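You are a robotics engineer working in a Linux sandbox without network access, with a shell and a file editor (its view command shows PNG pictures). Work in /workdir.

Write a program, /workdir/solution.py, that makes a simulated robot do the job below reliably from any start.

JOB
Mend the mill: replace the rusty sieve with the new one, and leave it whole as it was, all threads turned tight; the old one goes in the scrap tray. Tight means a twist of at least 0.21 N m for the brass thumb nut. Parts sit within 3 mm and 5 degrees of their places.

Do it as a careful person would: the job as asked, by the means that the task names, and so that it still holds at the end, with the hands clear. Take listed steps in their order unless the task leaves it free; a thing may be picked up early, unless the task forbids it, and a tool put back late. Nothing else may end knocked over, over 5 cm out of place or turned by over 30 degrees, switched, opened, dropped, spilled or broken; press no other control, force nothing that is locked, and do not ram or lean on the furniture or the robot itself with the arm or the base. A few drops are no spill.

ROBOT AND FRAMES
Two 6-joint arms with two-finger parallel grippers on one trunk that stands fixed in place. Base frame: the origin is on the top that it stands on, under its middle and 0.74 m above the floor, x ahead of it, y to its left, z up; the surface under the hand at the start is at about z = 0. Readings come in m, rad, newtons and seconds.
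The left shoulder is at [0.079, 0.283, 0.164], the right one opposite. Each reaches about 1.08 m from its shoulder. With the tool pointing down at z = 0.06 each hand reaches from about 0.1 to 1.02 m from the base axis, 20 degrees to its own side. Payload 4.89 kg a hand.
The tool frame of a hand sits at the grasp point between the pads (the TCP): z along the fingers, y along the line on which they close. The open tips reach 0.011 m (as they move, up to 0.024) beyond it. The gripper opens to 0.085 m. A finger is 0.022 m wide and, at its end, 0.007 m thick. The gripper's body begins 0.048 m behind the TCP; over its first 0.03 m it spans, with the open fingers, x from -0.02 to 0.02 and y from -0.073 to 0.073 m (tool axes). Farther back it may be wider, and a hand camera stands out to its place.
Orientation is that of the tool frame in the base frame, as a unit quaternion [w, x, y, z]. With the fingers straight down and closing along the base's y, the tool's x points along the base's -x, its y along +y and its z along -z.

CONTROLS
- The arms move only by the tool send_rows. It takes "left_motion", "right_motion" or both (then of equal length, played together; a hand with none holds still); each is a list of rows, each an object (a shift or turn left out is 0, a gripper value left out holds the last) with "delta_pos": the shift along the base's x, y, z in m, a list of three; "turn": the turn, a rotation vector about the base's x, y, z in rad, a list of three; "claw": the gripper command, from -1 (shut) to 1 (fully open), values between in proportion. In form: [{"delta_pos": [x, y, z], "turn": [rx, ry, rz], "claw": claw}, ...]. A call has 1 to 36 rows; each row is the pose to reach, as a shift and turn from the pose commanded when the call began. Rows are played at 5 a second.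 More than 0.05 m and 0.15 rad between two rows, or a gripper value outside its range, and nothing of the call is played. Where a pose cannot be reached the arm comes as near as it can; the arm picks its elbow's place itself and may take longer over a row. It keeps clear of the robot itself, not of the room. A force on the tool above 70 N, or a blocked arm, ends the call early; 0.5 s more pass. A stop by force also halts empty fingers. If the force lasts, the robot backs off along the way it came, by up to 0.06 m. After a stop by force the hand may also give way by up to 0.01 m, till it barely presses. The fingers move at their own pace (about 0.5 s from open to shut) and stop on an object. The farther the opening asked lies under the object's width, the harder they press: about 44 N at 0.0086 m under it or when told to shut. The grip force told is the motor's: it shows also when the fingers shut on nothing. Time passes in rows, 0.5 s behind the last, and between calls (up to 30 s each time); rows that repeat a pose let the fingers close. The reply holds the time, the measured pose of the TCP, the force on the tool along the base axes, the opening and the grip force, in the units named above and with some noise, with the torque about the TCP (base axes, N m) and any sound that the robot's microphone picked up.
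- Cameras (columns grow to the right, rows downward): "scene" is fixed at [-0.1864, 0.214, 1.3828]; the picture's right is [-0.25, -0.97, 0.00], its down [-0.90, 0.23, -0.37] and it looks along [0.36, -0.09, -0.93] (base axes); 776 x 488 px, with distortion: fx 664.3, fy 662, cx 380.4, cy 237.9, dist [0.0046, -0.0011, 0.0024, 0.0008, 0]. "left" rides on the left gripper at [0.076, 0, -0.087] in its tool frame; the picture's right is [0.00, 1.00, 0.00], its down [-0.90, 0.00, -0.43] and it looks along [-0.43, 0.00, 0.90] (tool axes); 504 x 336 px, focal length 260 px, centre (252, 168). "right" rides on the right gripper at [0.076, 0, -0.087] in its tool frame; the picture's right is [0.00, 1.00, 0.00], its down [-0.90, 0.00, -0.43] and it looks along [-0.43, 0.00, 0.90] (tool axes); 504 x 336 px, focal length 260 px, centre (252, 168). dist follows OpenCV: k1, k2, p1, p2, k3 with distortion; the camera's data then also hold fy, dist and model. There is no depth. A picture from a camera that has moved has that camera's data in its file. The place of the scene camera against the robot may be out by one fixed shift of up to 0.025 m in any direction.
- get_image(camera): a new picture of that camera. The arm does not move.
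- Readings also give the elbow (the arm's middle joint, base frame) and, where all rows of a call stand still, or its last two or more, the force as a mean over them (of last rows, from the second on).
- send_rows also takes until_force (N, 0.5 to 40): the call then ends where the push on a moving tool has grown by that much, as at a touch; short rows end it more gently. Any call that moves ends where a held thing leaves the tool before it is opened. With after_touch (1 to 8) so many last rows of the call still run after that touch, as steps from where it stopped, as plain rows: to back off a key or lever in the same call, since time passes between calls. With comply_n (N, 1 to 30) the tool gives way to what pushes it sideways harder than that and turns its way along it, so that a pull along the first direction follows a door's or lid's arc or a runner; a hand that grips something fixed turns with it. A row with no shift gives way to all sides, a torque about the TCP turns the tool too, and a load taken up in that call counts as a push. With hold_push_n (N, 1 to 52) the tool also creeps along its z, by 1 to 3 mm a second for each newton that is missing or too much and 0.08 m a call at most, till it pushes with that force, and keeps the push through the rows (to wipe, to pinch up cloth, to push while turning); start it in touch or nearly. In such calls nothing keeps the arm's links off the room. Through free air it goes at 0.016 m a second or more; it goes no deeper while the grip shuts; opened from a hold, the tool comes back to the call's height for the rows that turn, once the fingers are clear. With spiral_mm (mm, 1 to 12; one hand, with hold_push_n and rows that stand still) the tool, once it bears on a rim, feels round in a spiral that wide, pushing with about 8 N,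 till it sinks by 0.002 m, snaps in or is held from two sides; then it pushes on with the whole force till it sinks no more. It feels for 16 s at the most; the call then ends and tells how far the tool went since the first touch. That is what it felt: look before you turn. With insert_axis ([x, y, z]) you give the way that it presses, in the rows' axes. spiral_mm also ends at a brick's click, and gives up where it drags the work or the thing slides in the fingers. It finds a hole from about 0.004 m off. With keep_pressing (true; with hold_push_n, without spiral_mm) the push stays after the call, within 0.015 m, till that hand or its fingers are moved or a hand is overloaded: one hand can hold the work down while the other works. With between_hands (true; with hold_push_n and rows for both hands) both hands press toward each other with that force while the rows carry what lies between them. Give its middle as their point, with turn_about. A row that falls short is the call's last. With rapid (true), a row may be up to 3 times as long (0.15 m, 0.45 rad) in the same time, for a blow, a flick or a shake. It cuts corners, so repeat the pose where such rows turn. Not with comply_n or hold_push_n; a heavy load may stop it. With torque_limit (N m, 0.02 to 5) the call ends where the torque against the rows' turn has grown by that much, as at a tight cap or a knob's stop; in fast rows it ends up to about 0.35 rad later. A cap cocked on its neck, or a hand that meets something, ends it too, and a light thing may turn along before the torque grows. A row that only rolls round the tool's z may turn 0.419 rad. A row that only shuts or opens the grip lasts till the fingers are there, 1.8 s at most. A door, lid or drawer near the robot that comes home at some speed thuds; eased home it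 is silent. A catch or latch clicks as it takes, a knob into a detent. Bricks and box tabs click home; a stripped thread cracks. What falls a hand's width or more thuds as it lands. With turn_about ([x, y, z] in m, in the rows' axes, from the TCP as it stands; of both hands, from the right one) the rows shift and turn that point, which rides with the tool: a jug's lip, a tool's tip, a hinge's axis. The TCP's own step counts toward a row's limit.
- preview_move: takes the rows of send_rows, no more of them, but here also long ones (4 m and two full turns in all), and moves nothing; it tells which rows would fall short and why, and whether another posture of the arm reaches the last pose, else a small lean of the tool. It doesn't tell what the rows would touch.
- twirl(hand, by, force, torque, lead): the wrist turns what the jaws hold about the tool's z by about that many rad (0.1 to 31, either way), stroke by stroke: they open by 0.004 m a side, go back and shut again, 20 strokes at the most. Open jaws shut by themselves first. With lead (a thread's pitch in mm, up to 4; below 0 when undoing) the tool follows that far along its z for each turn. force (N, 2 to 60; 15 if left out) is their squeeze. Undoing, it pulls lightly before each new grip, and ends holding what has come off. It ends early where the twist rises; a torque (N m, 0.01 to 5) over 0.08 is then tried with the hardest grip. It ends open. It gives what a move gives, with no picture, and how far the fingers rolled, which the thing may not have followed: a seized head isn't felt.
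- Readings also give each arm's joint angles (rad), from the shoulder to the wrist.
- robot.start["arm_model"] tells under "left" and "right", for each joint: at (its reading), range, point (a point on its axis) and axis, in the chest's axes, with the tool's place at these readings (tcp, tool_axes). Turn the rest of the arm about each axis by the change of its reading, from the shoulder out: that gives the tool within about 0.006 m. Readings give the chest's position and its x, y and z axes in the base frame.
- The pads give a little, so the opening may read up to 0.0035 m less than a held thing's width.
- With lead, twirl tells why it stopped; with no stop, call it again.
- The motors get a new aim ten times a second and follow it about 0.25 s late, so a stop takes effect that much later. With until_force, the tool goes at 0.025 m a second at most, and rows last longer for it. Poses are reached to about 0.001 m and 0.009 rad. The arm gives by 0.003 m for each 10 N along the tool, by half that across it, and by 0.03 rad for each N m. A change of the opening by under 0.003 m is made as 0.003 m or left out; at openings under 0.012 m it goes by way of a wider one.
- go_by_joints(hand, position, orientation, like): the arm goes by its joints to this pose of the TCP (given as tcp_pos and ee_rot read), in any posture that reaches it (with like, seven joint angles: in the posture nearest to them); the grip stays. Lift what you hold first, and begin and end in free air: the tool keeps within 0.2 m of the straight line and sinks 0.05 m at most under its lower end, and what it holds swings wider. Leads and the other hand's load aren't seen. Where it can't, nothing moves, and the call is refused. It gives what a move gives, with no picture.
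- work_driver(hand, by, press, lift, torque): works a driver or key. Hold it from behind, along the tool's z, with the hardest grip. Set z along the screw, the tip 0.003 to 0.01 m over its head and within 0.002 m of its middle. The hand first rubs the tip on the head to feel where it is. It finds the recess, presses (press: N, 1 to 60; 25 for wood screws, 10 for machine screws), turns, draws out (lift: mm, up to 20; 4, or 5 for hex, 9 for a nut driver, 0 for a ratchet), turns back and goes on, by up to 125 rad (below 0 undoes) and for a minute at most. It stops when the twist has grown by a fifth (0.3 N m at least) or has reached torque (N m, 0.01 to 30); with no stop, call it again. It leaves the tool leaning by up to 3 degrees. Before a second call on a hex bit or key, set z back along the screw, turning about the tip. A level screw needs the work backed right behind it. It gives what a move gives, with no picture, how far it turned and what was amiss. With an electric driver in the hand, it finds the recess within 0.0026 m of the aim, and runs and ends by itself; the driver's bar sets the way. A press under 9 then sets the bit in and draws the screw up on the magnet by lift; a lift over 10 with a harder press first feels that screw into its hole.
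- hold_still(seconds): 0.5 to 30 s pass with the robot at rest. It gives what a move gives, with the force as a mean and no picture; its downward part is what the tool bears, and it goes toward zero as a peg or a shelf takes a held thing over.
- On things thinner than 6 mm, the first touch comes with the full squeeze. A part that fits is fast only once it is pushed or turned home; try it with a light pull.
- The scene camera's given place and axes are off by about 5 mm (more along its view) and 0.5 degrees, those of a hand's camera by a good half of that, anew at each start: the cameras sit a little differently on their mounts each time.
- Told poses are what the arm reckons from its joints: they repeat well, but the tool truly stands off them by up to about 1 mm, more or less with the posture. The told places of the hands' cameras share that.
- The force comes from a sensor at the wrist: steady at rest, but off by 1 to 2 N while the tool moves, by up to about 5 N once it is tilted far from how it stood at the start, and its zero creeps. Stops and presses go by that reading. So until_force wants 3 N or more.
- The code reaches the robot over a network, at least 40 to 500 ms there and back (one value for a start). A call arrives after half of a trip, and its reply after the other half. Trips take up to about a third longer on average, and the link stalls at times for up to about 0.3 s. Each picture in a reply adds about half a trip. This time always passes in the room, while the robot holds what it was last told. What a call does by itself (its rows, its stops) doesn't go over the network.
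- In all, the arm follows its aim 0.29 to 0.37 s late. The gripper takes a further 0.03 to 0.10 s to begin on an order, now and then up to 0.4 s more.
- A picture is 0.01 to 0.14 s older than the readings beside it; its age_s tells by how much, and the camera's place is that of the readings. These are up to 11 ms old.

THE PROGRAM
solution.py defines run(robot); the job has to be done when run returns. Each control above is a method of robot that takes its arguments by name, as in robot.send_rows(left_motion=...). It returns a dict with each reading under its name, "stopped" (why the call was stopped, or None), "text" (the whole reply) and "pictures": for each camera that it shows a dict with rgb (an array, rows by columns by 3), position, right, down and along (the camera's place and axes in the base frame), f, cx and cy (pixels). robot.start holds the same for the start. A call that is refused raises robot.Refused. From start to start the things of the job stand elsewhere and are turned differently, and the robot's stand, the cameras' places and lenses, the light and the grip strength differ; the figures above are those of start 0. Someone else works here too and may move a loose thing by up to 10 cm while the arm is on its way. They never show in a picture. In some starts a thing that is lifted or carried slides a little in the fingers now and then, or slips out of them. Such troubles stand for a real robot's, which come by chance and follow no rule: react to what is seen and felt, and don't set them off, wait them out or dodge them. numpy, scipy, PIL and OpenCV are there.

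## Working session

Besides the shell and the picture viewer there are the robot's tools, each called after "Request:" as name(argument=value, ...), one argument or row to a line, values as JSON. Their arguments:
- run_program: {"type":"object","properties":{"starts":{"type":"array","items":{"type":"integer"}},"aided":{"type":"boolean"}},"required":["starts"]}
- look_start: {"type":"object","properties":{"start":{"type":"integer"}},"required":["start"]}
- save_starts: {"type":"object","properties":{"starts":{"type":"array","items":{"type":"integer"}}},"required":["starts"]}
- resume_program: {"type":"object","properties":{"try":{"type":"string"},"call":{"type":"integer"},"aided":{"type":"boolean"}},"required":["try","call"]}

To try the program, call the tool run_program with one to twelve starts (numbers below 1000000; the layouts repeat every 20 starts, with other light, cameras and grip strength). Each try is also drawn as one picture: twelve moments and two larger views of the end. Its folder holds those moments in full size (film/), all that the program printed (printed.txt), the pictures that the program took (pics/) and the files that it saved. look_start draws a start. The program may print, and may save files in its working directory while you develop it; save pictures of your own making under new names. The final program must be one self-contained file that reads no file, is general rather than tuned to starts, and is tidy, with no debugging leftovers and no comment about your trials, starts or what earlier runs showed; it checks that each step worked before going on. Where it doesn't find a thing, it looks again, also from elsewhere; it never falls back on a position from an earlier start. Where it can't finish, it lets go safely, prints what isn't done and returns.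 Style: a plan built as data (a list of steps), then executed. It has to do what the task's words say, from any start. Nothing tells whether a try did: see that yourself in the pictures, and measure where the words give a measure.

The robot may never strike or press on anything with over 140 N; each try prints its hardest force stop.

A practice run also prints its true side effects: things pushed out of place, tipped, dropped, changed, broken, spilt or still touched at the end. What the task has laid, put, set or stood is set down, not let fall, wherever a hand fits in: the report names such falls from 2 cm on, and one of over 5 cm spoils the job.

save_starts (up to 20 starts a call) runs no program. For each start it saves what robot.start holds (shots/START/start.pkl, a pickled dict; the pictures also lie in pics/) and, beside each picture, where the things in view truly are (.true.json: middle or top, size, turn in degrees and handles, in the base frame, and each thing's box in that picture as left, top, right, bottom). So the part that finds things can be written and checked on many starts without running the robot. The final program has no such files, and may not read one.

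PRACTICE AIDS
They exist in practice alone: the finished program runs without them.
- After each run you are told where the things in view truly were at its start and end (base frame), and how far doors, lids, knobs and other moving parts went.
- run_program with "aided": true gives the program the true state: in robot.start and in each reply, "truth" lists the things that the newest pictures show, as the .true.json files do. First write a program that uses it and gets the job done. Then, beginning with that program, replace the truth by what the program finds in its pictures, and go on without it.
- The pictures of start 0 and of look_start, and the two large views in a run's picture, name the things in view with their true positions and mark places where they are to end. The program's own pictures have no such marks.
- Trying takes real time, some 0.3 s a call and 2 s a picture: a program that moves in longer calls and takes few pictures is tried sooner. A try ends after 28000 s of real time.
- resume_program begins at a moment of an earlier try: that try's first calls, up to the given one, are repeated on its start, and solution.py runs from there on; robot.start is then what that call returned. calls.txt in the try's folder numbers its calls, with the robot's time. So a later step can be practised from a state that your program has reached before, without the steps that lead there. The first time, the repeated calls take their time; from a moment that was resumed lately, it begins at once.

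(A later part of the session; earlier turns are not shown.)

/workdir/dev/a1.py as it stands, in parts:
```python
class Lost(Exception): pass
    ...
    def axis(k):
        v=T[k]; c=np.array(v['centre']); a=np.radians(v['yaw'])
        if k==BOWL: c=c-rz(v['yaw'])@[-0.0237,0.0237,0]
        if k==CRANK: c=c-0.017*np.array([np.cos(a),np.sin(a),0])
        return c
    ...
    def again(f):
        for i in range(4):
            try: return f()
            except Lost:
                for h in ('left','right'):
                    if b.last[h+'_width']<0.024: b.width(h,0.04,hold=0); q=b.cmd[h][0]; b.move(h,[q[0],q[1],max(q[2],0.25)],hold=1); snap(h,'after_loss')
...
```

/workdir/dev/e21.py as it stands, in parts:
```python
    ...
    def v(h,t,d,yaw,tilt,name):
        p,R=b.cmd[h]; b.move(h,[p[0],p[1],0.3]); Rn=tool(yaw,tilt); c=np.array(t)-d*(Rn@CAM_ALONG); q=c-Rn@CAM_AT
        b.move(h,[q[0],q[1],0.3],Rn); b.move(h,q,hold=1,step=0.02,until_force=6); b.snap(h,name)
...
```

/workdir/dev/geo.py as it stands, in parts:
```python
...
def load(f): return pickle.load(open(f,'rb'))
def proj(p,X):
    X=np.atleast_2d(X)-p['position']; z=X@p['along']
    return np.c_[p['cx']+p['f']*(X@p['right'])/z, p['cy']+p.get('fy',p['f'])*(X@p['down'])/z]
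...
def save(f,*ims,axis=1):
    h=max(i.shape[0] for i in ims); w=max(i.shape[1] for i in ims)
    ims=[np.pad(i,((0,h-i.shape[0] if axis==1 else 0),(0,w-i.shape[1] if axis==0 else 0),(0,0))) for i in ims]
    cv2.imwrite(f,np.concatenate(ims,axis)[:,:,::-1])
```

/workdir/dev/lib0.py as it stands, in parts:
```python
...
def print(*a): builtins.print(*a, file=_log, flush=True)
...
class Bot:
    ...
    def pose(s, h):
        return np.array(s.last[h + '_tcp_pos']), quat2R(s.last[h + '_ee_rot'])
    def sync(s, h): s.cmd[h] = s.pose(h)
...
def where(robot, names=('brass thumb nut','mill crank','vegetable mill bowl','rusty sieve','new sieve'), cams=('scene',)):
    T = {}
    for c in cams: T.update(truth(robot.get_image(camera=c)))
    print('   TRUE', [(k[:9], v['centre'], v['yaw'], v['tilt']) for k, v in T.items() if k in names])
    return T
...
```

View /workdir/v/m1.png

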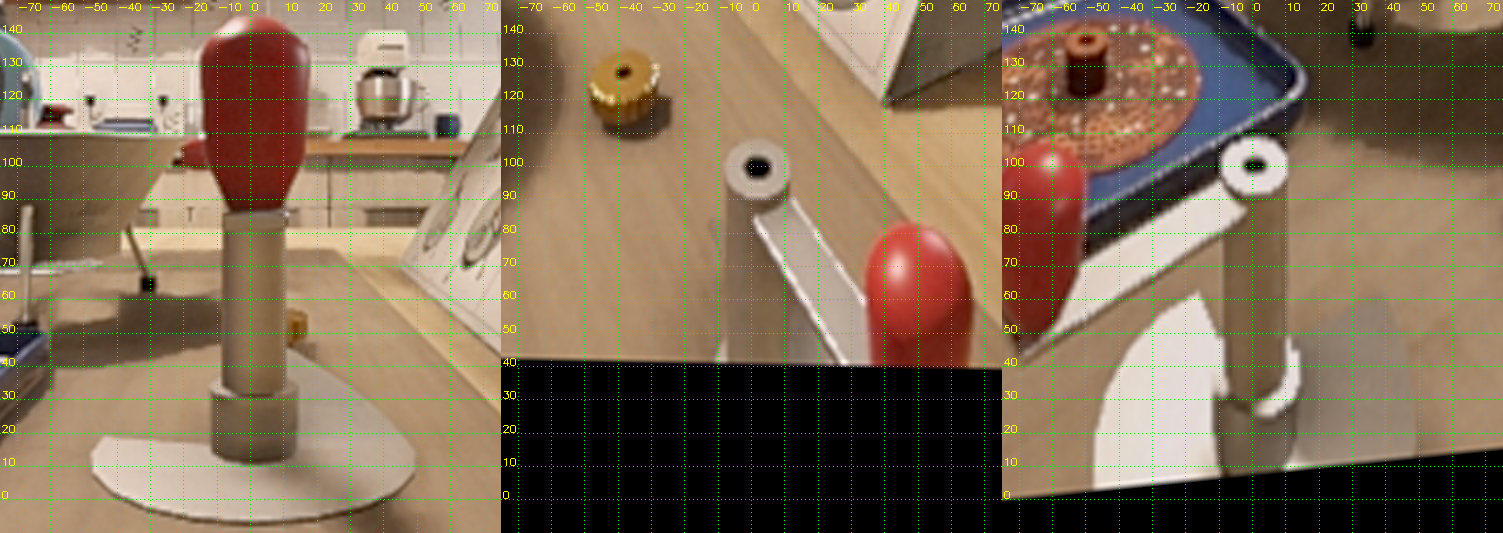

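View /workdir/v/m2.png

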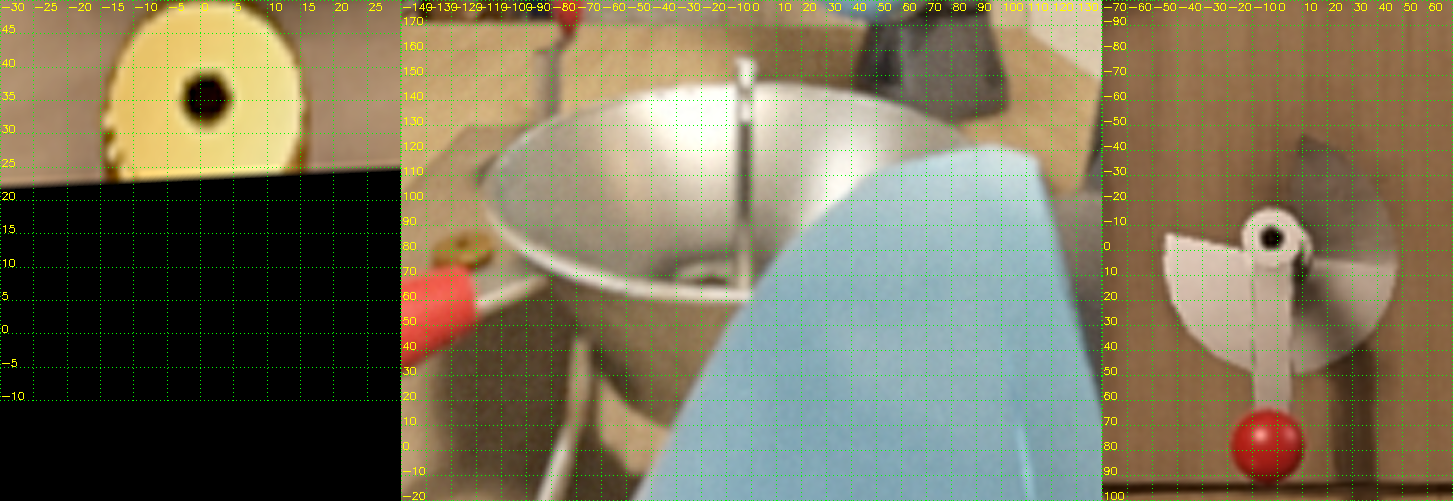

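View /workdir/v/m3.png

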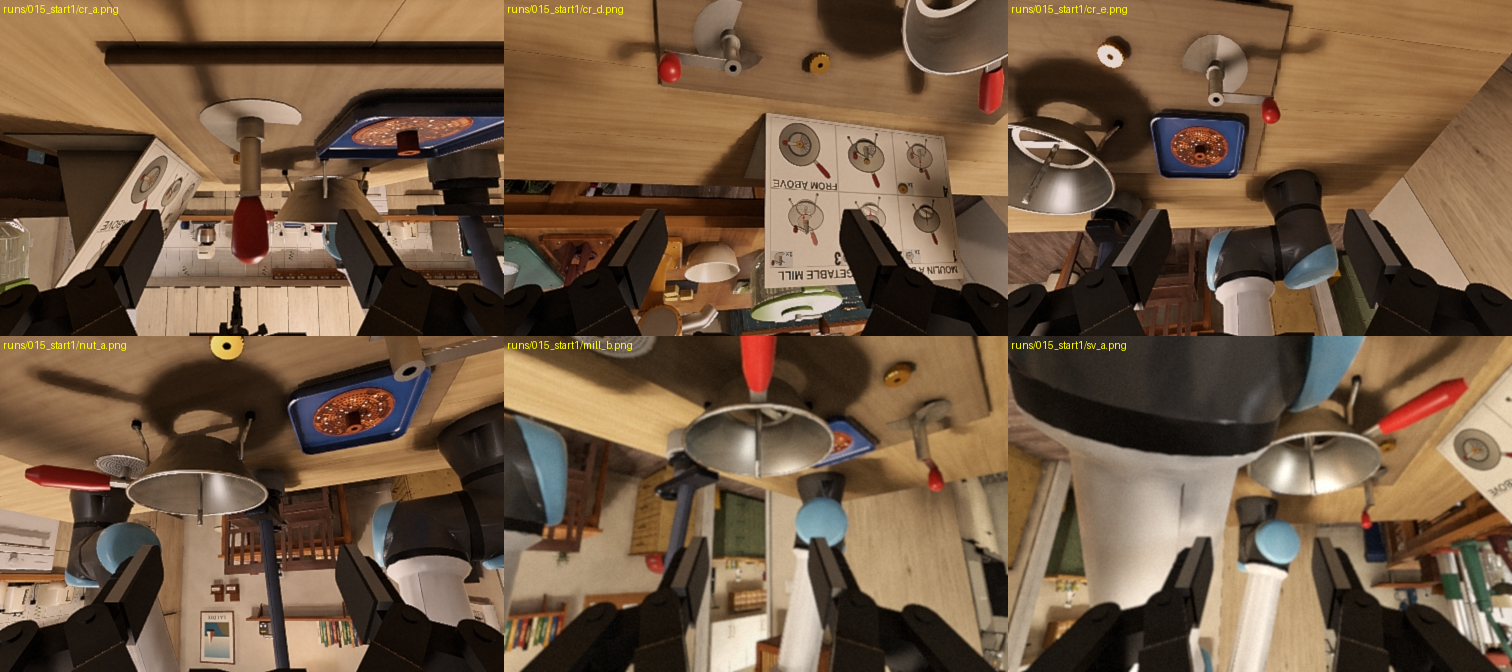

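```bash
cd /workdir && cut -c1-200 runs/015_start1/log.txt | awk 'NR%3==1' | cut -c1-260; grep -c . runs/015_start1/log.txt; python3 - <<'E'
import pickle
s=pickle.load(open('shots/1/start.pkl','rb'))
import json
print(json.dumps(s['arm_model'],default=lambda o:o.tolist())[:3000])
E
```

```text
[267.4] grip err=[ 0.   0.  -0.1] right p=[ 0.4203 -0.4201  0.3598] yaw=0.3 F=[-0.2, 0.1, 0.9] M=[-0.04, -0.01, 0.0] w=0.0853 g=0.1 
[281.6]  err=[0.2 0.2 0.3] right p=[ 0.3755 -0.3365  0.1124] yaw=90.1 F=[-1.6, 0.3, 2.7] M=[-0.3, -0.06, -0.16] w=0.0853 g=0.1 
[287.9]  err=[ 23.9 -13.2 165.5] right p=[ 0.3208 -0.3065  0.298 ] yaw=58.7 F=[-1.8, 0.4, 1.5] M=[-0.11, 0.0, -0.15] w=0.0853 g=0.0 
[302.4]  err=[ 23.6 -12.6 165.4] right p=[ 0.4773 -0.3059  0.2979] yaw=148.7 F=[0.9, -0.4, 2.6] M=[-0.11, -0.15, 0.01] w=0.0853 g=0.0 
[315.2]  err=[ 23.6 -12.8 165.3] right p=[ 0.4302 -0.2277  0.374 ] yaw=3.4 F=[0.3, 0.5, 1.8] M=[-0.11, -0.07, 0.03] w=0.0853 g=0.0 
[326.6]  err=[ 23.7 -13.  165.1] right p=[ 0.3291 -0.2279  0.3376] yaw=12.1 F=[-1.5, 0.3, 1.6] M=[-0.04, -0.03, -0.02] w=0.0853 g=0.0 
[341.7]  err=[ 21.5 -11.8 165.5] right p=[ 0.4667 -0.2267  0.338 ] yaw=-170.7 F=[0.8, -0.1, 0.9] M=[0.01, 0.03, 0.0] w=0.0853 g=0.1 
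[357.1]  err=[ 21.5 -11.6 165.1] right p=[ 0.4454 -0.1101  0.2342] yaw=161.4 F=[1.4, 0.8, 2.9] M=[-0.18, -0.18, 0.13] w=0.0853 g=0.0 
[367.6]  err=[ 0.5  0.3 -0.1] left p=[0.4201 0.4203 0.2999] yaw=-0.1 F=[0.1, -0.5, 0.6] M=[0.08, 0.03, 0.02] w=0.0505 g=0.1 
[377.0]  err=[5.000e-01 1.000e-01 1.221e+02] left p=[0.2359 0.245  0.4221] yaw=-90.0 F=[-1.1, -0.6, 1.0] M=[0.19, -0.05, 0.12] w=0.0505 g=0.2 
[389.2]  err=[-4.000e-01 -1.000e-01  1.223e+02] left p=[0.3792 0.1784 0.4223] yaw=-134.9 F=[-1.1, 0.0, 1.1] M=[0.16, -0.16, 0.12] w=0.0505 g=0.0 
33
{"left": {"at": [0.0548, -0.11222, 0.00017, 1.65056, 1.53903, 1.5708, 0.05323], "range": [[-2.96706, 2.96706], [-1.65806, 1.95477], [0.0, 0.0], [0.03491, 2.86234], [-1.15192, 4.76475], [-2.96706, 2.96706], [-3.05433, 3.05433]], "point": [[0.06, 0.42, 0.0], [0.0524, 0.2822, 0.0], [0.0524, 0.2822, 0.0], [0.0121, 0.4156, 0.4224], [0.4033, 0.3941, 0.4351], [0.3963, 0.2673, 0.4351], [0.4963, 0.2618, 0.3352]], "axis": [[0.0, 0.0, -1.0], [0.0548, 0.9985, 0.0], [0.0, 0.0, 0.0], [0.0548, 0.9985, 0.0], [-0.0548, -0.9985, 0.0], [0.9985, -0.0548, 0.0007], [-0.0007, 0.0001, 1.0]], "slides": [false, false, false, false, false, false, false], "tcp": [0.4963, 0.2618, 0.1931], "tool_axes": [[-1.0, 0.0016, -0.0007], [0.0016, 1.0, -0.0001], [0.0007, -0.0001, -1.0]]}, "right": {"at": [0.35692, -0.03491, 0.0, 1.4748, 1.44025, 1.57045, 0.35797], "range": [[-2.96706, 2.96706], [-1.65806, 1.95477], [0.0, 0.0], [0.03491, 2.86234], [-1.15192, 4.76475], [-2.96706, 2.96706], [-3.05433, 3.05433]], "point": [[0.06, -0.42, 0.0], [0.0118, -0.2907, 0.0], [0.0118, -0.2907, 0.0], [0.0437, -0.4186, 0.4248], [0.4078, -0.2829, 0.4759], [0.3635, -0.1639, 0.4759], [0.4572, -0.1289, 0.376]], "axis": [[0.0, 0.0, 1.0], [-0.3493, 0.937, 0.0], [0.0, 0.0, 0.0], [-0.3493, 0.937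, 0.0], [0.3493, -0.937, 0.0], [-0.937, -0.3493, -0.0003], [0.0002, 0.0004, -1.0]], "slides": [false, false, false, false, false, false, false], "tcp": [0.4572, -0.1288, 0.2339], "tool_axes": [[-1.0, 0.0012, -0.0002], [0.0012, 1.0, 0.0004], [0.0002, 0.0004, -1.0]]}}
```

```bash
cd /workdir
cat > /tmp/h.py <<'E'
import sys,glob; sys.path.insert(0,'dev')
from geo import *
ims=[];nuts=[]
for s in (1,5,8,12):
  for n in ('02','03','04','08'):
    p=load(glob.glob(f'runs/013_start{s}/{n}_*.pkl')[0]); T={t['name']:t for t in p['truth']}; c=T['brass thumb nut']['centre']
    a=np.linspace(0,2*np.pi,1100); r=np.linspace(0.09,0.112,60)
    X=np.stack([c[0]+r[:,None]*np.cos(a),c[1]+r[:,None]*np.sin(a),np.full((60,1100),0.113)],-1).reshape(-1,3)
    uv=proj(p,X).astype(np.float32).reshape(60,1100,2); ims.append(cv2.remap(p['rgb'],uv[...,0],uv[...,1],cv2.INTER_CUBIC))
    u=proj(p,[c[0],c[1],0.155])[0].astype(int); nuts.append(cv2.resize(p['rgb'][u[1]-40:u[1]+40,u[0]-40:u[0]+40],(240,240),interpolation=cv2.INTER_CUBIC))
save('v/m1.png',*ims,axis=0)
save('v/m2.png',*[np.concatenate(nuts[i:i+4],0) for i in range(0,16,4)])
E
python3 /tmp/h.py
```

```text
(no output)
```

View /workdir/v/m1.png

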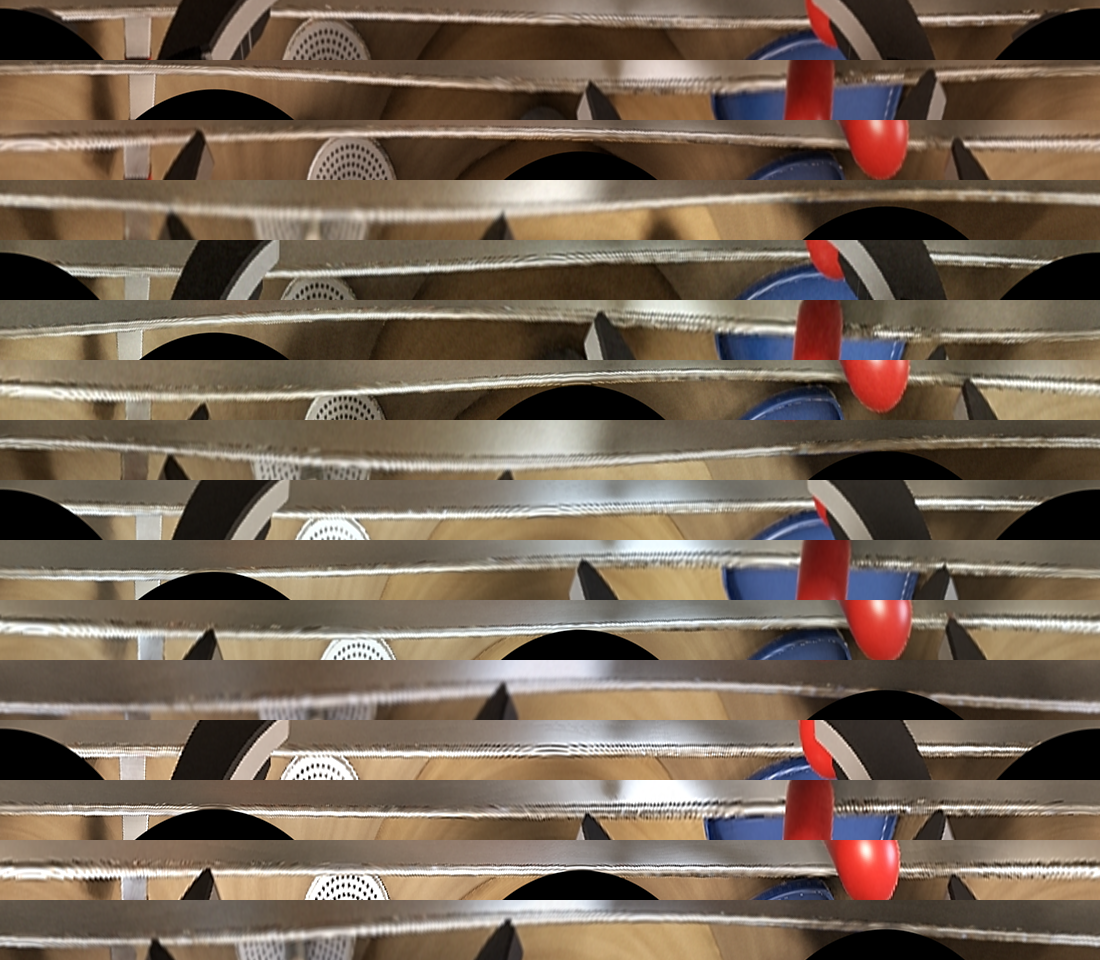

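View /workdir/v/m2.png

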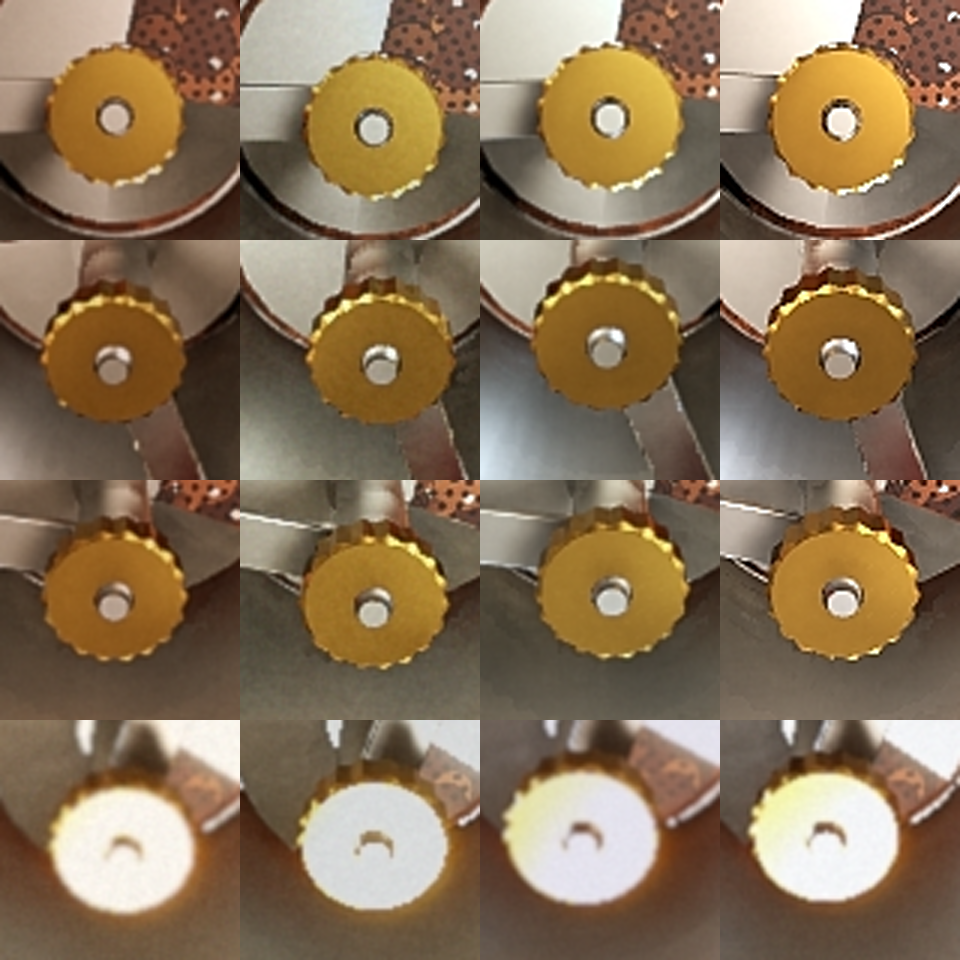

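```bash
mkdir -p /workdir/src && cd /workdir && cat > src/10_geometry.py <<'E'
"""Mend the vegetable mill: swap its rusty sieve for the new one and build it up again.

The parts are found by matching their outlines in the pictures of the hand cameras.
Lengths are in metres and angles in radians, unless a name says degrees.
"""
from dataclasses import dataclass, field
from itertools import product

import cv2
import numpy as np
from scipy.ndimage import map_coordinates, maximum_filter
from scipy.optimize import least_squares
from scipy.spatial import cKDTree
from scipy.spatial.transform import Rotation

# ---------------------------------------------------------------- geometry

X, Y, UP = np.eye(3)


def unit(v):
    return v / np.maximum(np.linalg.norm(v, axis=-1, keepdims=True), 1e-12)


def turn(axis, degrees):
    return Rotation.from_rotvec(np.radians(degrees) * np.asarray(axis, float)).as_matrix()


def bearing(v):
    return np.degrees(np.arctan2(v[1], v[0]))


def wrap(degrees):
    return (degrees + 180) % 360 - 180


def polar(radius, degrees, z=0.0):
    a = np.radians(degrees)
    return np.stack(np.broadcast_arrays(radius * np.cos(a), radius * np.sin(a), z), -1)


def lattice(half, step):
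    """Points of a regular grid about the origin, with the given half extent along each axis."""
    ticks = [np.arange(-round(h / step), round(h / step) + 1) * step for h in half]
    return np.stack(np.meshgrid(*ticks, indexing='ij'), -1).reshape(-1, len(half))


class Pose:
    """A rigid placement: pose @ pose chains two of them, pose(points) carries points along."""

    def __init__(self, p=(0, 0, 0), r=np.eye(3)):
        self.p, self.r = np.array(p, float), np.array(r, float)

    def __call__(self, points):
        return np.asarray(points) @ self.r.T + self.p

    def __matmul__(self, other):
        return Pose(self(other.p), self.r @ other.r)

    def __add__(self, shift):
        return Pose(self.p + shift, self.r)

    @property
    def inverse(self):
        return Pose(-self.p @ self.r, self.r.T)

    @property
    def yaw(self):
        return bearing(self.r[:, 0])

    @property
    def tilt(self):
        return np.degrees(np.arccos(np.clip(self.r[2, 2], -1, 1)))

    def at_height(self, z):
        return Pose([*self.p[:2], z], self.r)

    def nudged(self, change):
        """Shifted by change[:3] and turned about its own origin by change[3:], in the outer axes."""
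        return Pose(self.p + change[:3], Rotation.from_rotvec(change[3:]).as_matrix() @ self.r)


def upright(p, yaw=0.0):
    return Pose(p, turn(UP, yaw))


def pointing_down(yaw=0.0, lean=0.0):
    """Tool axes with the fingers down. The hand leans toward the bearing yaw, away from its camera."""
    return turn(UP, yaw) @ turn(Y, lean) @ np.diag([-1.0, 1.0, -1.0])

E
cat > /tmp/ov.py <<'E'
import sys; sys.path.insert(0,'dev')
from geo import *
exec(open('src/10_geometry.py').read())
from scipy.optimize import least_squares
ims=[]
for f,c,yaw in (('runs/015_start1/cr_a.pkl',(0.3753,-0.2149,0.012),-90),('runs/015_start1/cr_d.pkl',(0.3753,-0.2149,0.012),-90),('runs/015_start1/cr_e.pkl',(0.3753,-0.2149,0.012),-90),('runs/015_start1/cr_top.pkl',(0.3753,-0.2149,0.012),-90),('runs/013_start1/46_near_mil_r.pkl',(0.3753,-0.2149,0.012),-90),('runs/013_start1/49_lift_mil_r.pkl',(0.3750,-0.2148,0.166),-90)):
    p=load(f); P=upright(c,yaw); S=5
    uv0=proj(p,P([0.02,0,0.05]))[0]; x0=int(np.clip(uv0[0]-50*1.6,0,504-160)); y0=int(np.clip(uv0[1]-90,0,336-180))
    im=cv2.resize(p['rgb'][y0:y0+180,x0:x0+160],None,fx=3,fy=3,interpolation=cv2.INTER_CUBIC); im=np.clip((im/255.)**0.75*255,0,255).astype(np.uint8)
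    def dr(pts,col=(0,255,0)):
        for u in (proj(p,P(pts))-[x0,y0]+0.5)*3-0.5: cv2.circle(im,(int(round(u[0])),int(round(u[1]))),0,col,-1)
    a=np.arange(0,360,8.)
    for r,z in ((0.0125,0),(0.0125,0.019),(0.01,0.084),(0.0045,0.084)): dr(polar(r,a,z))
    b=np.arange(-95,171,3.); dr(polar(0.049,b,0.002+(b+95)/265*0.016),(0,255,255))
    for y in (-.007,.007): dr(np.c_[np.linspace(0.01,0.078,30),np.full(30,y),np.full(30,0.078)],(255,255,0))
    dr(polar(0.012,a,0.108)+[0.07,0,0]); dr(polar(0.008,a,0.079)+[0.07,0,0])
    ims.append(im)
save('v/m1.png',np.concatenate(ims[:3],1),np.concatenate(ims[3:],1),axis=0)
E
python3 /tmp/ov.py
```

```text
(no output)
```

View /workdir/v/m1.png

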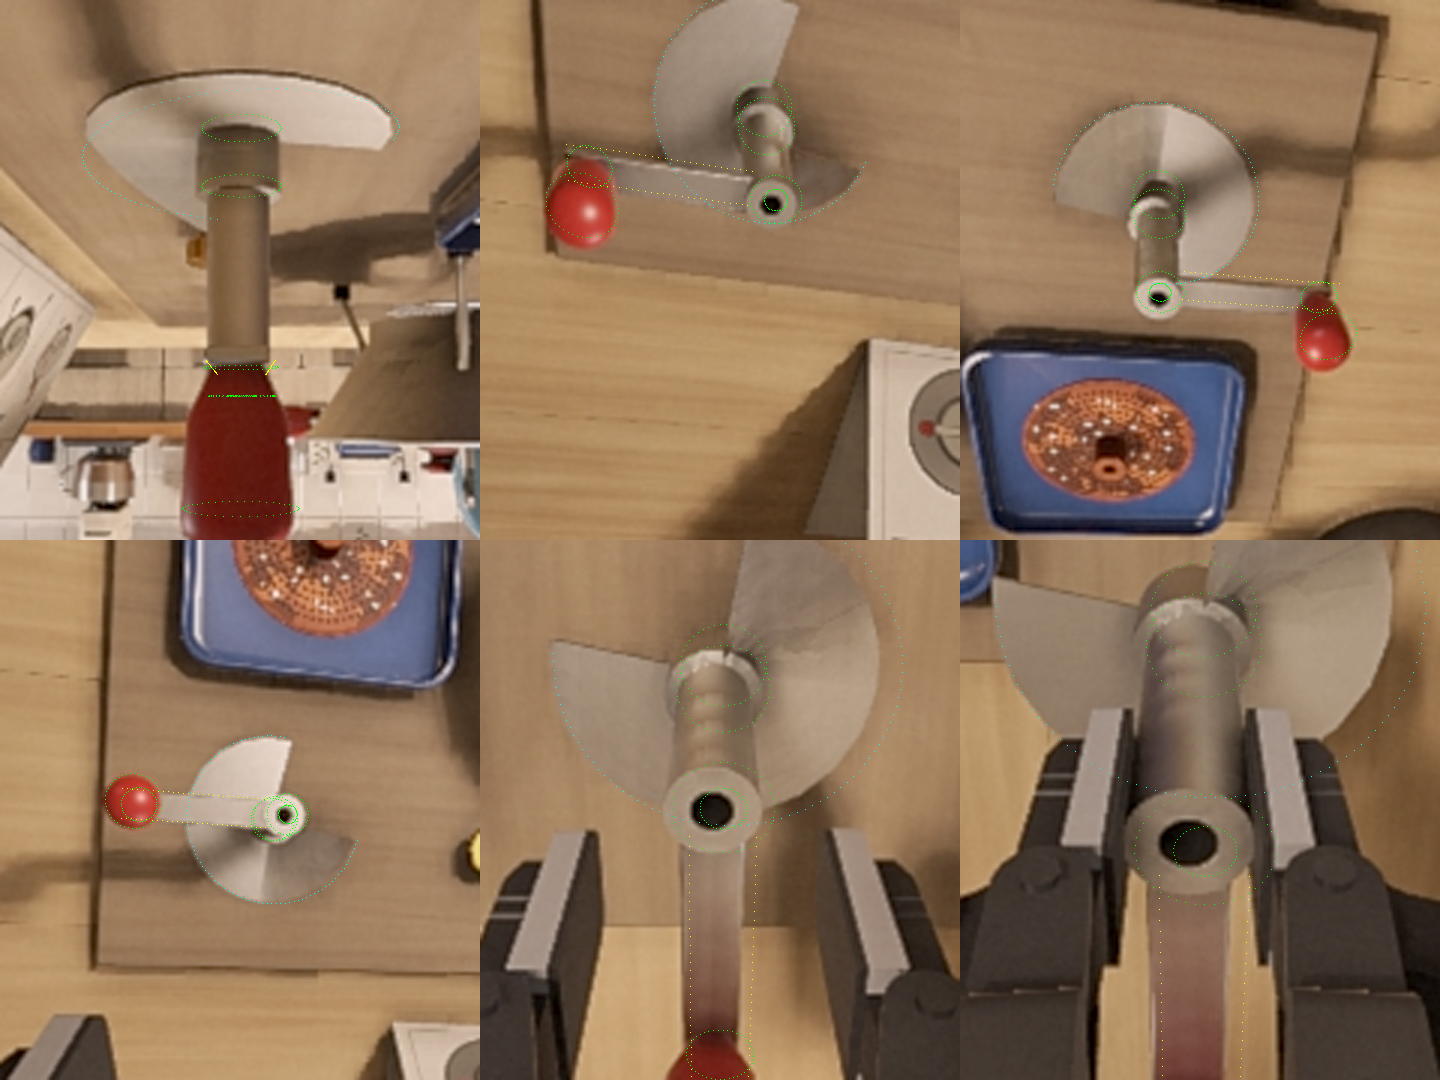

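```bash
cd /workdir && cat > src/20_parts.py <<'E'
# ---------------------------------------------------------------- the things of the job

BOARD_Z = 0.012
RIM_RADIUS, RIM_Z = 0.1017, 0.113
POST_TOP = 0.158
PITCH = 0.00125
HANDLE_Z = 0.107


def ring(radius, z, x=0.0):
    """Points and tangents of a level circle."""
    degrees = np.linspace(0, 360, int(np.clip(radius * 2500, 16, 120)), endpoint=False)
    return polar(radius, degrees, z) + x * X, polar(1, degrees + 90)


def stroke(corners, step=0.003):
    """Points and tangents of a polyline."""
    points, tangents = [], []
    for a, b in zip(np.array(corners[:-1]), np.array(corners[1:])):
        count = max(1, round(np.linalg.norm(b - a) / step))
        points.append(a + np.outer((np.arange(count) + 0.5) / count, b - a))
        tangents.append(np.tile(unit(b - a), (count, 1)))
    return np.vstack(points), np.vstack(tangents)


@dataclass(eq=False)
class Shape:
    """What a thing looks like, in its own frame: z up its axis, the origin under its middle."""
    name: str
    edges: list                                   # (points, tangents) of its sharp edges
    rounds: list = field(default_factory=list)    # cylinders on the axis: (radius, bottom, top)
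    balls: list = field(default_factory=list)     # (centre, radius)
    patches: list = field(default_factory=list)   # (colour, points)

    def outline(self, eye):
        """Points and tangents of the edges and silhouettes that can be seen from eye."""
        pieces = list(self.edges)
        for radius, bottom, top in self.rounds:
            spread = np.degrees(np.arccos(min(1.0, radius / np.hypot(*eye[:2]))))
            if (top - bottom) * np.hypot(*eye[:2]) > 0.003 * np.linalg.norm(eye):
                for side in (bearing(eye) - spread, bearing(eye) + spread):
                    pieces.append(stroke([polar(radius, side, bottom), polar(radius, side, top)]))
        for centre, radius in self.balls:
            sight = unit(eye - centre)
            across = unit(np.cross(sight, X if abs(sight[0]) < 0.9 else Y))
            axes = np.array([across, np.cross(sight, across), sight])
            points, tangents = ring(radius, 0.0)
            pieces.append((centre + points @ axes, tangents @ axes))
        points, tangents = (np.vstack(column) for column in zip(*pieces))
        seen = ~self.hides(points, eye)
        return points[seen], tangents[seen]

    def hides(self, points, eye, slack=0.0004):
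        ray = eye - points
        hidden = np.zeros(len(points), bool)
        rise = np.where(np.abs(ray[:, 2]) < 1e-9, 1e-9, ray[:, 2])
        nearest = -np.sum(points[:, :2] * ray[:, :2], 1) / np.maximum(np.sum(ray[:, :2] ** 2, 1), 1e-12)
        for radius, bottom, top in self.rounds:
            ends = np.sort([(bottom + slack - points[:, 2]) / rise, (top - slack - points[:, 2]) / rise], 0)
            first, last = np.maximum(ends[0], 0), np.minimum(ends[1], 1)
            passing = points + ray * np.minimum(np.maximum(nearest, first), last)[:, None]
            hidden |= (first < last) & (np.hypot(passing[:, 0], passing[:, 1]) < radius - slack)
        for centre, radius in self.balls:
            along = np.maximum(np.sum((centre - points) * unit(ray), 1), 0)
            hidden |= np.linalg.norm(points + unit(ray) * along[:, None] - centre, axis=1) < radius - slack
        return hidden


def sieve_shape(name, colour):
    return Shape(name,
                 edges=[ring(0.054, 0.002), ring(0.010, 0.024), ring(0.010, 0.002), ring(0.0045, 0.024)],
                 rounds=[(0.054, 0.0, 0.002), (0.010, 0.002, 0.024)],
                 patches=[(colour, polar(r, np.arange(0, 360, 20), 0.002)) for r in (0.025, 0.042)])


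BLADE_DEGREES = np.arange(-95, 171, 5)
BLADE = polar(0.049, BLADE_DEGREES, np.interp(BLADE_DEGREES, [90, 170], [0.001, 0.021]))
KNOB = np.array([0.07, 0.0, 0.108])

BOWL = Shape('mill', edges=[ring(RIM_RADIUS, RIM_Z)])
OLD_SIEVE = sieve_shape('rusty sieve', 'rust')
NEW_SIEVE = sieve_shape('new sieve', 'white')
NUT = Shape('thumb nut',
            edges=[ring(0.0155, 0.017), ring(0.0155, 0.007), ring(0.004, 0.017), ring(0.004, 0.0), ring(0.009, 0.0)],
            rounds=[(0.0155, 0.007, 0.017), (0.009, 0.0, 0.007)],
            patches=[('brass', polar(0.010, np.arange(0, 360, 30), 0.014))])
CRANK = Shape('crank',
              edges=[ring(0.010, 0.084), ring(0.0045, 0.084), ring(0.0125, 0.019),
                     stroke([BLADE[0] * [0.3, 0.3, 1], *BLADE, BLADE[-1] * [0.3, 0.3, 1]], 0.004),
                     *(stroke([(0.010, y, 0.078), (0.062, y, 0.078)]) for y in (-0.007, 0.007))],
              rounds=[(0.0125, 0.0, 0.019), (0.010, 0.019, 0.084)],
              balls=[(KNOB, 0.0115)],
              patches=[('red', KNOB - np.outer(np.linspace(-0.004, 0.022, 6), UP))])

E
cat > src/30_vision.py <<'E'
# ---------------------------------------------------------------- seeing


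def ramp(value, low, high):
    return np.clip((value - low) / (high - low), 0, 1)


def fingers(width):
    """The fingers and their links as boxes (low corner, high corner) in the tool frame."""
    inner = width / 2
    tip = np.interp(width, [0.02, 0.04, 0.06, 0.085], [0.0235, 0.022, 0.0185, 0.0105])
    elbow = np.interp(width, [0.02, 0.04, 0.085], [0.066, 0.069, 0.074])
    one_side = [((-0.011, inner, tip - 0.012), (0.011, inner + 0.008, tip)),
                ((-0.011, inner, tip - 0.038), (0.011, inner + 0.013, tip - 0.006)),
                ((-0.014, inner, tip - 0.052), (0.014, inner + 0.029, tip - 0.036)),
                ((-0.018, inner / 2, tip - 0.072), (0.018, (inner + 0.031 + elbow) / 2, tip - 0.052)),
                ((-0.018, inner / 2, tip - 0.104), (0.018, elbow, tip - 0.072))]
    boxes = np.array(one_side)
    return np.vstack([boxes, np.sort(boxes * [1, -1, 1], axis=1)])


def corners_of(box):
    return np.array(list(product(*box.T)))


class View:
    """A picture of a hand camera, with its edges, its colours and the hand's own fingers masked."""

    def __init__(self, picture, tool, width, mount):
        self.told = Pose(picture['position'], np.column_stack([picture[k] for k in ('right', 'down', 'along')]))
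        self.focal, self.centre = picture['f'], np.array([picture['cx'], picture['cy']])
        self.mount = mount
        tone = np.log(cv2.GaussianBlur(picture['rgb'].astype(np.float32), (0, 0), 0.7) + 20)
        red, green, blue = np.moveaxis(tone, -1, 0)
        self.bands = np.dstack([(red + green + blue) / 3, red - green, green - blue])
        dx, dy = (cv2.Scharr(self.bands, -1, *order, scale=1 / 32) for order in ((1, 0), (0, 1)))
        self.tensor = np.dstack([(dx * dx).sum(2), (dx * dy).sum(2), (dy * dy).sum(2)])
        xx, xy, yy = np.moveaxis(self.tensor, -1, 0)
        self.grain = np.dstack([xx - yy, 2 * xy]) / (xx + yy + 0.025 ** 2)[..., None]
        self.rough_grain = cv2.GaussianBlur(self.grain, (0, 0), 1.0)
        self.clear = np.ones(red.shape, np.uint8)
        for box in fingers(width):
            points = tool(corners_of(box))
            if self.camera.inverse(points)[:, 2].min() > 0.005:
                cv2.fillConvexPoly(self.clear, cv2.convexHull(self.project(points).astype(np.int32)), 0)
        self.clear = cv2.erode(self.clear, np.ones((7, 7)), borderValue=0)

    @property
    def camera(self):
        return self.told @ Pose().nudged(self.mount)

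    def project(self, points):
        local = self.camera.inverse(points)
        return self.centre + self.focal * local[..., :2] / np.maximum(local[..., 2:], 0.005)

    def read(self, image, pixels):
        height, width = self.clear.shape
        columns, rows = np.moveaxis(np.rint(pixels).astype(int), -1, 0)
        return image[np.clip(rows, 0, height - 1), np.clip(columns, 0, width - 1)]

    def normals(self, points, tangents):
        along = unit(self.project(points + 1e-4 * tangents) - self.project(points))
        return np.stack([-along[..., 1], along[..., 0]], -1)

    def outline(self, shape, pose):
        points, tangents = shape.outline(pose.inverse(self.camera.p))
        return pose(points), tangents @ pose.r.T

    def nearest_edges(self, pixels, normals, reach):
        """Along each normal: the distance to the best edge within reach, and how sure that edge is."""
        steps = np.arange(-reach - 0.5, reach + 0.6, 0.5)
        probes = pixels[:, None] + steps[:, None] * normals[:, None]
        xx, xy, yy = (map_coordinates(self.tensor[..., k], [probes[..., 1], probes[..., 0]], order=1)
                      for k in range(3))
        nx, ny = normals[:, :1], normals[:, 1:]
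        across = np.maximum(xx * nx * nx + 2 * xy * nx * ny + yy * ny * ny, 0)
        slope, aligned = np.sqrt(across), ramp(across / (xx + yy + 0.012 ** 2), 0.5, 0.9)
        before, here, after = slope[:, :-2], slope[:, 1:-1], slope[:, 2:]
        merit = np.sqrt(here) * aligned[:, 1:-1] * ((here > before) & (here >= after))
        merit = merit * np.exp(-0.5 * (steps[1:-1] / reach) ** 2)
        pick = np.arange(len(pixels)), merit.argmax(1)
        bend = np.maximum(2 * here[pick] - before[pick] - after[pick], 1e-6)
        distance = steps[1:-1][pick[1]] + 0.25 * np.clip((after[pick] - before[pick]) / bend, -1, 1)
        return distance, aligned[:, 1:-1][pick] * (merit[pick] > 0) * self.read(self.clear, pixels)


def snap(scene, spread, reaches=(4, 3, 2, 2)):
    """Fit numbers so that outlines fall on edges. scene(numbers) yields (view, shape, pose); spread is their doubt."""
    spread = np.array(spread, float)
    scaled = np.zeros(len(spread))
    for reach in reaches:
        matches = []
        for view, shape, pose in scene(scaled * spread):
            points, tangents = view.outline(shape, pose)
            pixels, normals = view.project(points), view.normals(points, tangents)
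            distance, sure = view.nearest_edges(pixels, normals, reach)
            matches.append((pose.inverse(points), pixels + distance[:, None] * normals, normals, np.sqrt(sure)))

        def misfit(numbers):
            gaps = np.concatenate([weight * np.sum((view.project(pose(own)) - goal) * normals, 1)
                                   for (view, _, pose), (own, goal, normals, weight)
                                   in zip(scene(numbers * spread), matches)])
            soft = reach / 3
            return np.r_[np.sign(gaps) * soft * np.sqrt(np.log1p((gaps / soft) ** 2)), 1.5 * numbers]

        scaled = least_squares(misfit, scaled, method='lm', max_nfev=12 * (len(spread) + 1)).x
    return scaled * spread

E
cat > dev/off.py <<'E'
"""offline helpers: load saved pictures as Views"""
import glob, pickle, sys, os
_src=''.join(open(f).read() for f in sorted(glob.glob('/workdir/src/[1-4]*.py')))
exec(compile(_src,'src','exec'))
def q2r(q): return Rotation.from_quat([q[1],q[2],q[3],q[0]]).as_matrix()
def loadview(f,mount=None):
    p=pickle.load(open(f,'rb')); h='left' if f.endswith('_l.pkl') else 'right'; L=p['last']
    tool=Pose(L[h+'_tcp_pos'],q2r(L[h+'_ee_rot']))
    v=View(p,tool,L[h+'_width'],np.zeros(6) if mount is None else mount); v.rgb=p['rgb']; v.tool=tool; v.hand=h; v.file=f
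    v.T={t['name']:t for t in (p['truth'] or [])}
    return v
def truepose(t):
    c=np.array(t['centre']); n=t['name']
    if 'bowl' in n: return upright(np.r_[(c-turn(UP,t['yaw'])@[-0.0237,0.0237,0])[:2],0],t['yaw'])
    if 'crank' in n: return upright(c-polar(0.017,t['yaw'],0.06),t['yaw'])
    if 'nut' in n: return upright(c-[0,0,0.0085])
    if 'sieve' in n: return upright(c-[0,0,0.012])
def draw(v,items,scale=2,crop=None):
    im=cv2.resize(v.rgb,None,fx=scale,fy=scale,interpolation=cv2.INTER_CUBIC)
    m=cv2.resize(v.clear,None,fx=scale,fy=scale,interpolation=0)==0; im[m]=im[m]*0.7+np.array([0,0,70])
    for s,P in items:
        for u in (v.project(v.outline(s,P)[0])+0.5)*scale-0.5:
            if abs(u).max()<5000: cv2.circle(im,(int(round(u[0])),int(round(u[1]))),1 if scale>2 else 0,(0,255,0),-1)
    if crop is not None:
        u=v.project(crop[0])*scale; h=int(crop[1]*scale); im=np.pad(im,((2*h,2*h),(2*h,2*h),(0,0))); x,y=np.clip(u,-h,[im.shape[1]-3*h,im.shape[0]-3*h]).astype(int)+2*h; im=im[y-h:y+h,x-h:x+h]
    return np.ascontiguousarray(im)
def sheet(f,ims,cols):
    h=max(i.shape[0] for i in ims); w=max(i.shape[1] for i in ims); M=np.zeros((h*((len(ims)+cols-1)//cols),w*cols,3),np.uint8)
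    for k,i in enumerate(ims): M[k//cols*h:k//cols*h+i.shape[0],k%cols*w:k%cols*w+i.shape[1]]=i
    cv2.imwrite(f,M[:,:,::-1])
RUNS=sorted(glob.glob('/workdir/runs/01[23]_start*'),key=lambda s:int(s.split('start')[1]))
np.set_printoptions(precision=2,suppress=True,linewidth=200)
E
cat > /tmp/t1.py <<'E'
import sys; sys.path.insert(0,'dev')
from off import *
import time
for R in RUNS:
  for h in 'rl':
    vs=[loadview(f) for f in sorted(glob.glob(R+f'/*calib_{h}.pkl'))]
    T=vs[0].T; m=truepose(T['brass thumb nut']).at_height(0); t0=time.time()
    def scene(x):
        for v in vs:
            v.mount=x[:6]; P=m+[x[6],x[7],0]
            yield v,BOWL,P
            yield v,NUT,P.at_height(0.138)
    x=snap(scene,[.003,.003,.003,.005,.005,.005,.002,.002],(12,8,5,3,2,2))
    out=[]
    for v in vs:
        v.mount=x[:6]
        for s,z in ((BOWL,0),(NUT,0.138)):
            d=snap(lambda y:[(v,s,m.at_height(z)+[x[6]+y[0],x[7]+y[1],0])],[.005,.005],(2,2)); out.append(d*1000)
    print(R[-7:],h,x[:3]*1000,np.degrees(x[3:6]),x[6:]*1000,'| res',np.abs(out)[::2].max(),np.abs(out)[1::2].max(), round(time.time()-t0,1))
    if R.endswith('start8'): sheet(f'v/m{1+(h=="l")}.png',[draw(v,[(BOWL,m+[*x[6:],0]),(NUT,m+[*x[6:],0.138])],1.5) for v in vs],2)
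E
python3 /tmp/t1.py
```

```text
_start0 r [0.19 2.3  4.1 ] [ 0.73  0.01 -0.17] [-1.07 -0.42] | res 0.5269977193694301 0.7258241703011 0.3
_start0 l [-1.69  2.59 -2.34] [ 0.85 -0.22 -0.02] [ 0.96 -0.04] | res 0.951281011789381 1.0061639047671087 0.3
_start1 r [ 1.26  2.16 -7.39] [0.86 0.12 0.03] [-0.74 -0.18] | res 0.27299353592344205 0.9713880048845054 0.3
_start1 l [-0.53  0.56 -3.03] [ 0.67 -0.31 -0.03] [0.91 1.08] | res 1.2230578623987318 1.1988699496380688 0.3
_start2 r [ 1.35  1.07 -2.64] [0.13 0.12 0.07] [-0.57 -0.87] | res 0.9625576756168092 1.19615735841308 0.4
_start2 l [ 0.18  2.23 -0.03] [ 0.75  0.06 -0.08] [-1.02  0.58] | res 0.7584599989978827 0.9219746798457211 0.3
_start3 r [-0.82 -0.15  4.  ] [ 0.85  0.24 -0.2 ] [-1.23 -1.22] | res 0.5062860642579464 0.6006406559953535 0.3
_start3 l [2.65 3.9  2.68] [ 0.8  -0.04 -0.02] [0.55 0.58] | res 0.6081161268960974 0.6816731178761887 0.3
_start4 r [ 0.14  2.73 -0.95] [ 0.72  0.03 -0.2 ] [-1.69 -0.33] | res 0.4569540836407517 0.678298762642886 0.3
_start4 l [-2.85  1.07 -5.7 ] [ 1.07 -0.16  0.17] [0.85 0.97] | res 0.6369109176699667 1.0025739606318052 0.3
_start5 r [-1.84  1.61 -1.97] [ 0.65 -0.34 -0.05] [ 0.6  -0.09] | res 0.3695017169214193 0.790225692206964 0.3
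_start5 l [-0.84  1.45  2.99] [ 0.96 -0.21 -0.08] [-0.96 -0.42] | res 0.8561133780397706 0.6451122121808363 0.3
_start6 r [-0.29  0.86 -2.25] [0.63 0.1  0.03] [1.45 0.01] | res 0.51082325862274 0.7178052920125565 0.3
_start6 l [ 3.41  3.35 -2.  ] [ 1.12  0.13 -0.05] [-0.42 -0.37] | res 1.1319048594744667 0.6465834651680828 0.3
_start7 r [ 0.8   1.1  -6.88] [-0.24  0.06  0.13] [-0.46 -0.09] | res 0.6031632316298001 0.4487586460494314 0.4
_start7 l [-1.69  0.32  6.24] [0.89 0.16 0.28] [ 1.33 -0.17] | res 0.8111856687952141 0.7161040014854626 0.3
_start8 r [-0.67  1.9  -4.6 ] [ 0.13 -0.02 -0.27] [0.1  1.45] | res 0.8712931095342483 0.8614862598820177 0.4
_start8 l [6.36 1.26 4.17] [ 0.2  -0.57 -0.31] [-0.85 -0.  ] | res 0.43184829275870046 0.4846827414259716 0.3
_start9 r [1.46 0.66 1.45] [ 0.24  0.18 -0.07] [-0.98  1.16] | res 1.2718970349802794 0.8498404785248592 0.3
_start9 l [0.18 6.14 0.64] [ 0.74 -0.02 -0.16] [ 0.31 -1.63] | res 1.0002557745544705 0.8964205110803215 0.4
start10 r [-1.36  1.02 -7.12] [ 0.01  0.08 -0.08] [-0.2   0.08] | res 0.39199904889026094 1.6411980141731746 0.4
start10 l [-1.13 -0.87 -1.84] [ 0.57 -0.19 -0.02] [ 0.65 -1.86] | res 1.1146642696405822 1.142443017361373 0.3
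start11 r [ 1.59  0.34 -1.04] [ 0.26 -0.27 -0.2 ] [ 0.42 -0.16] | res 0.7913631657475666 1.153384065390425 0.4
start11 l [-0.01  4.14  0.46] [ 0.76 -0.05  0.03] [-0.03  1.27] | res 0.6419947117733646 0.47480264257051863 0.3
start12 r [ 0.73  1.48 -1.58] [ 0.35 -0.01 -0.03] [-1.16  0.05] | res 0.5294783308010408 1.047719355931836 0.4
start12 l [1.06 4.03 2.49] [0.83 0.33 0.13] [1.48 1.8 ] | res 0.853290676592194 0.7817937789297352 0.3
start13 r [-1.57  1.59 -3.69] [0.94 0.12 0.01] [-0.22 -0.77] | res 0.9192732690324854 0.8671496212582067 0.3
start13 l [-0.99  1.37 -1.16] [ 0.71  0.03 -0.03] [0.39 0.87] | res 0.9305555038899279 1.2387404860004967 0.3
```

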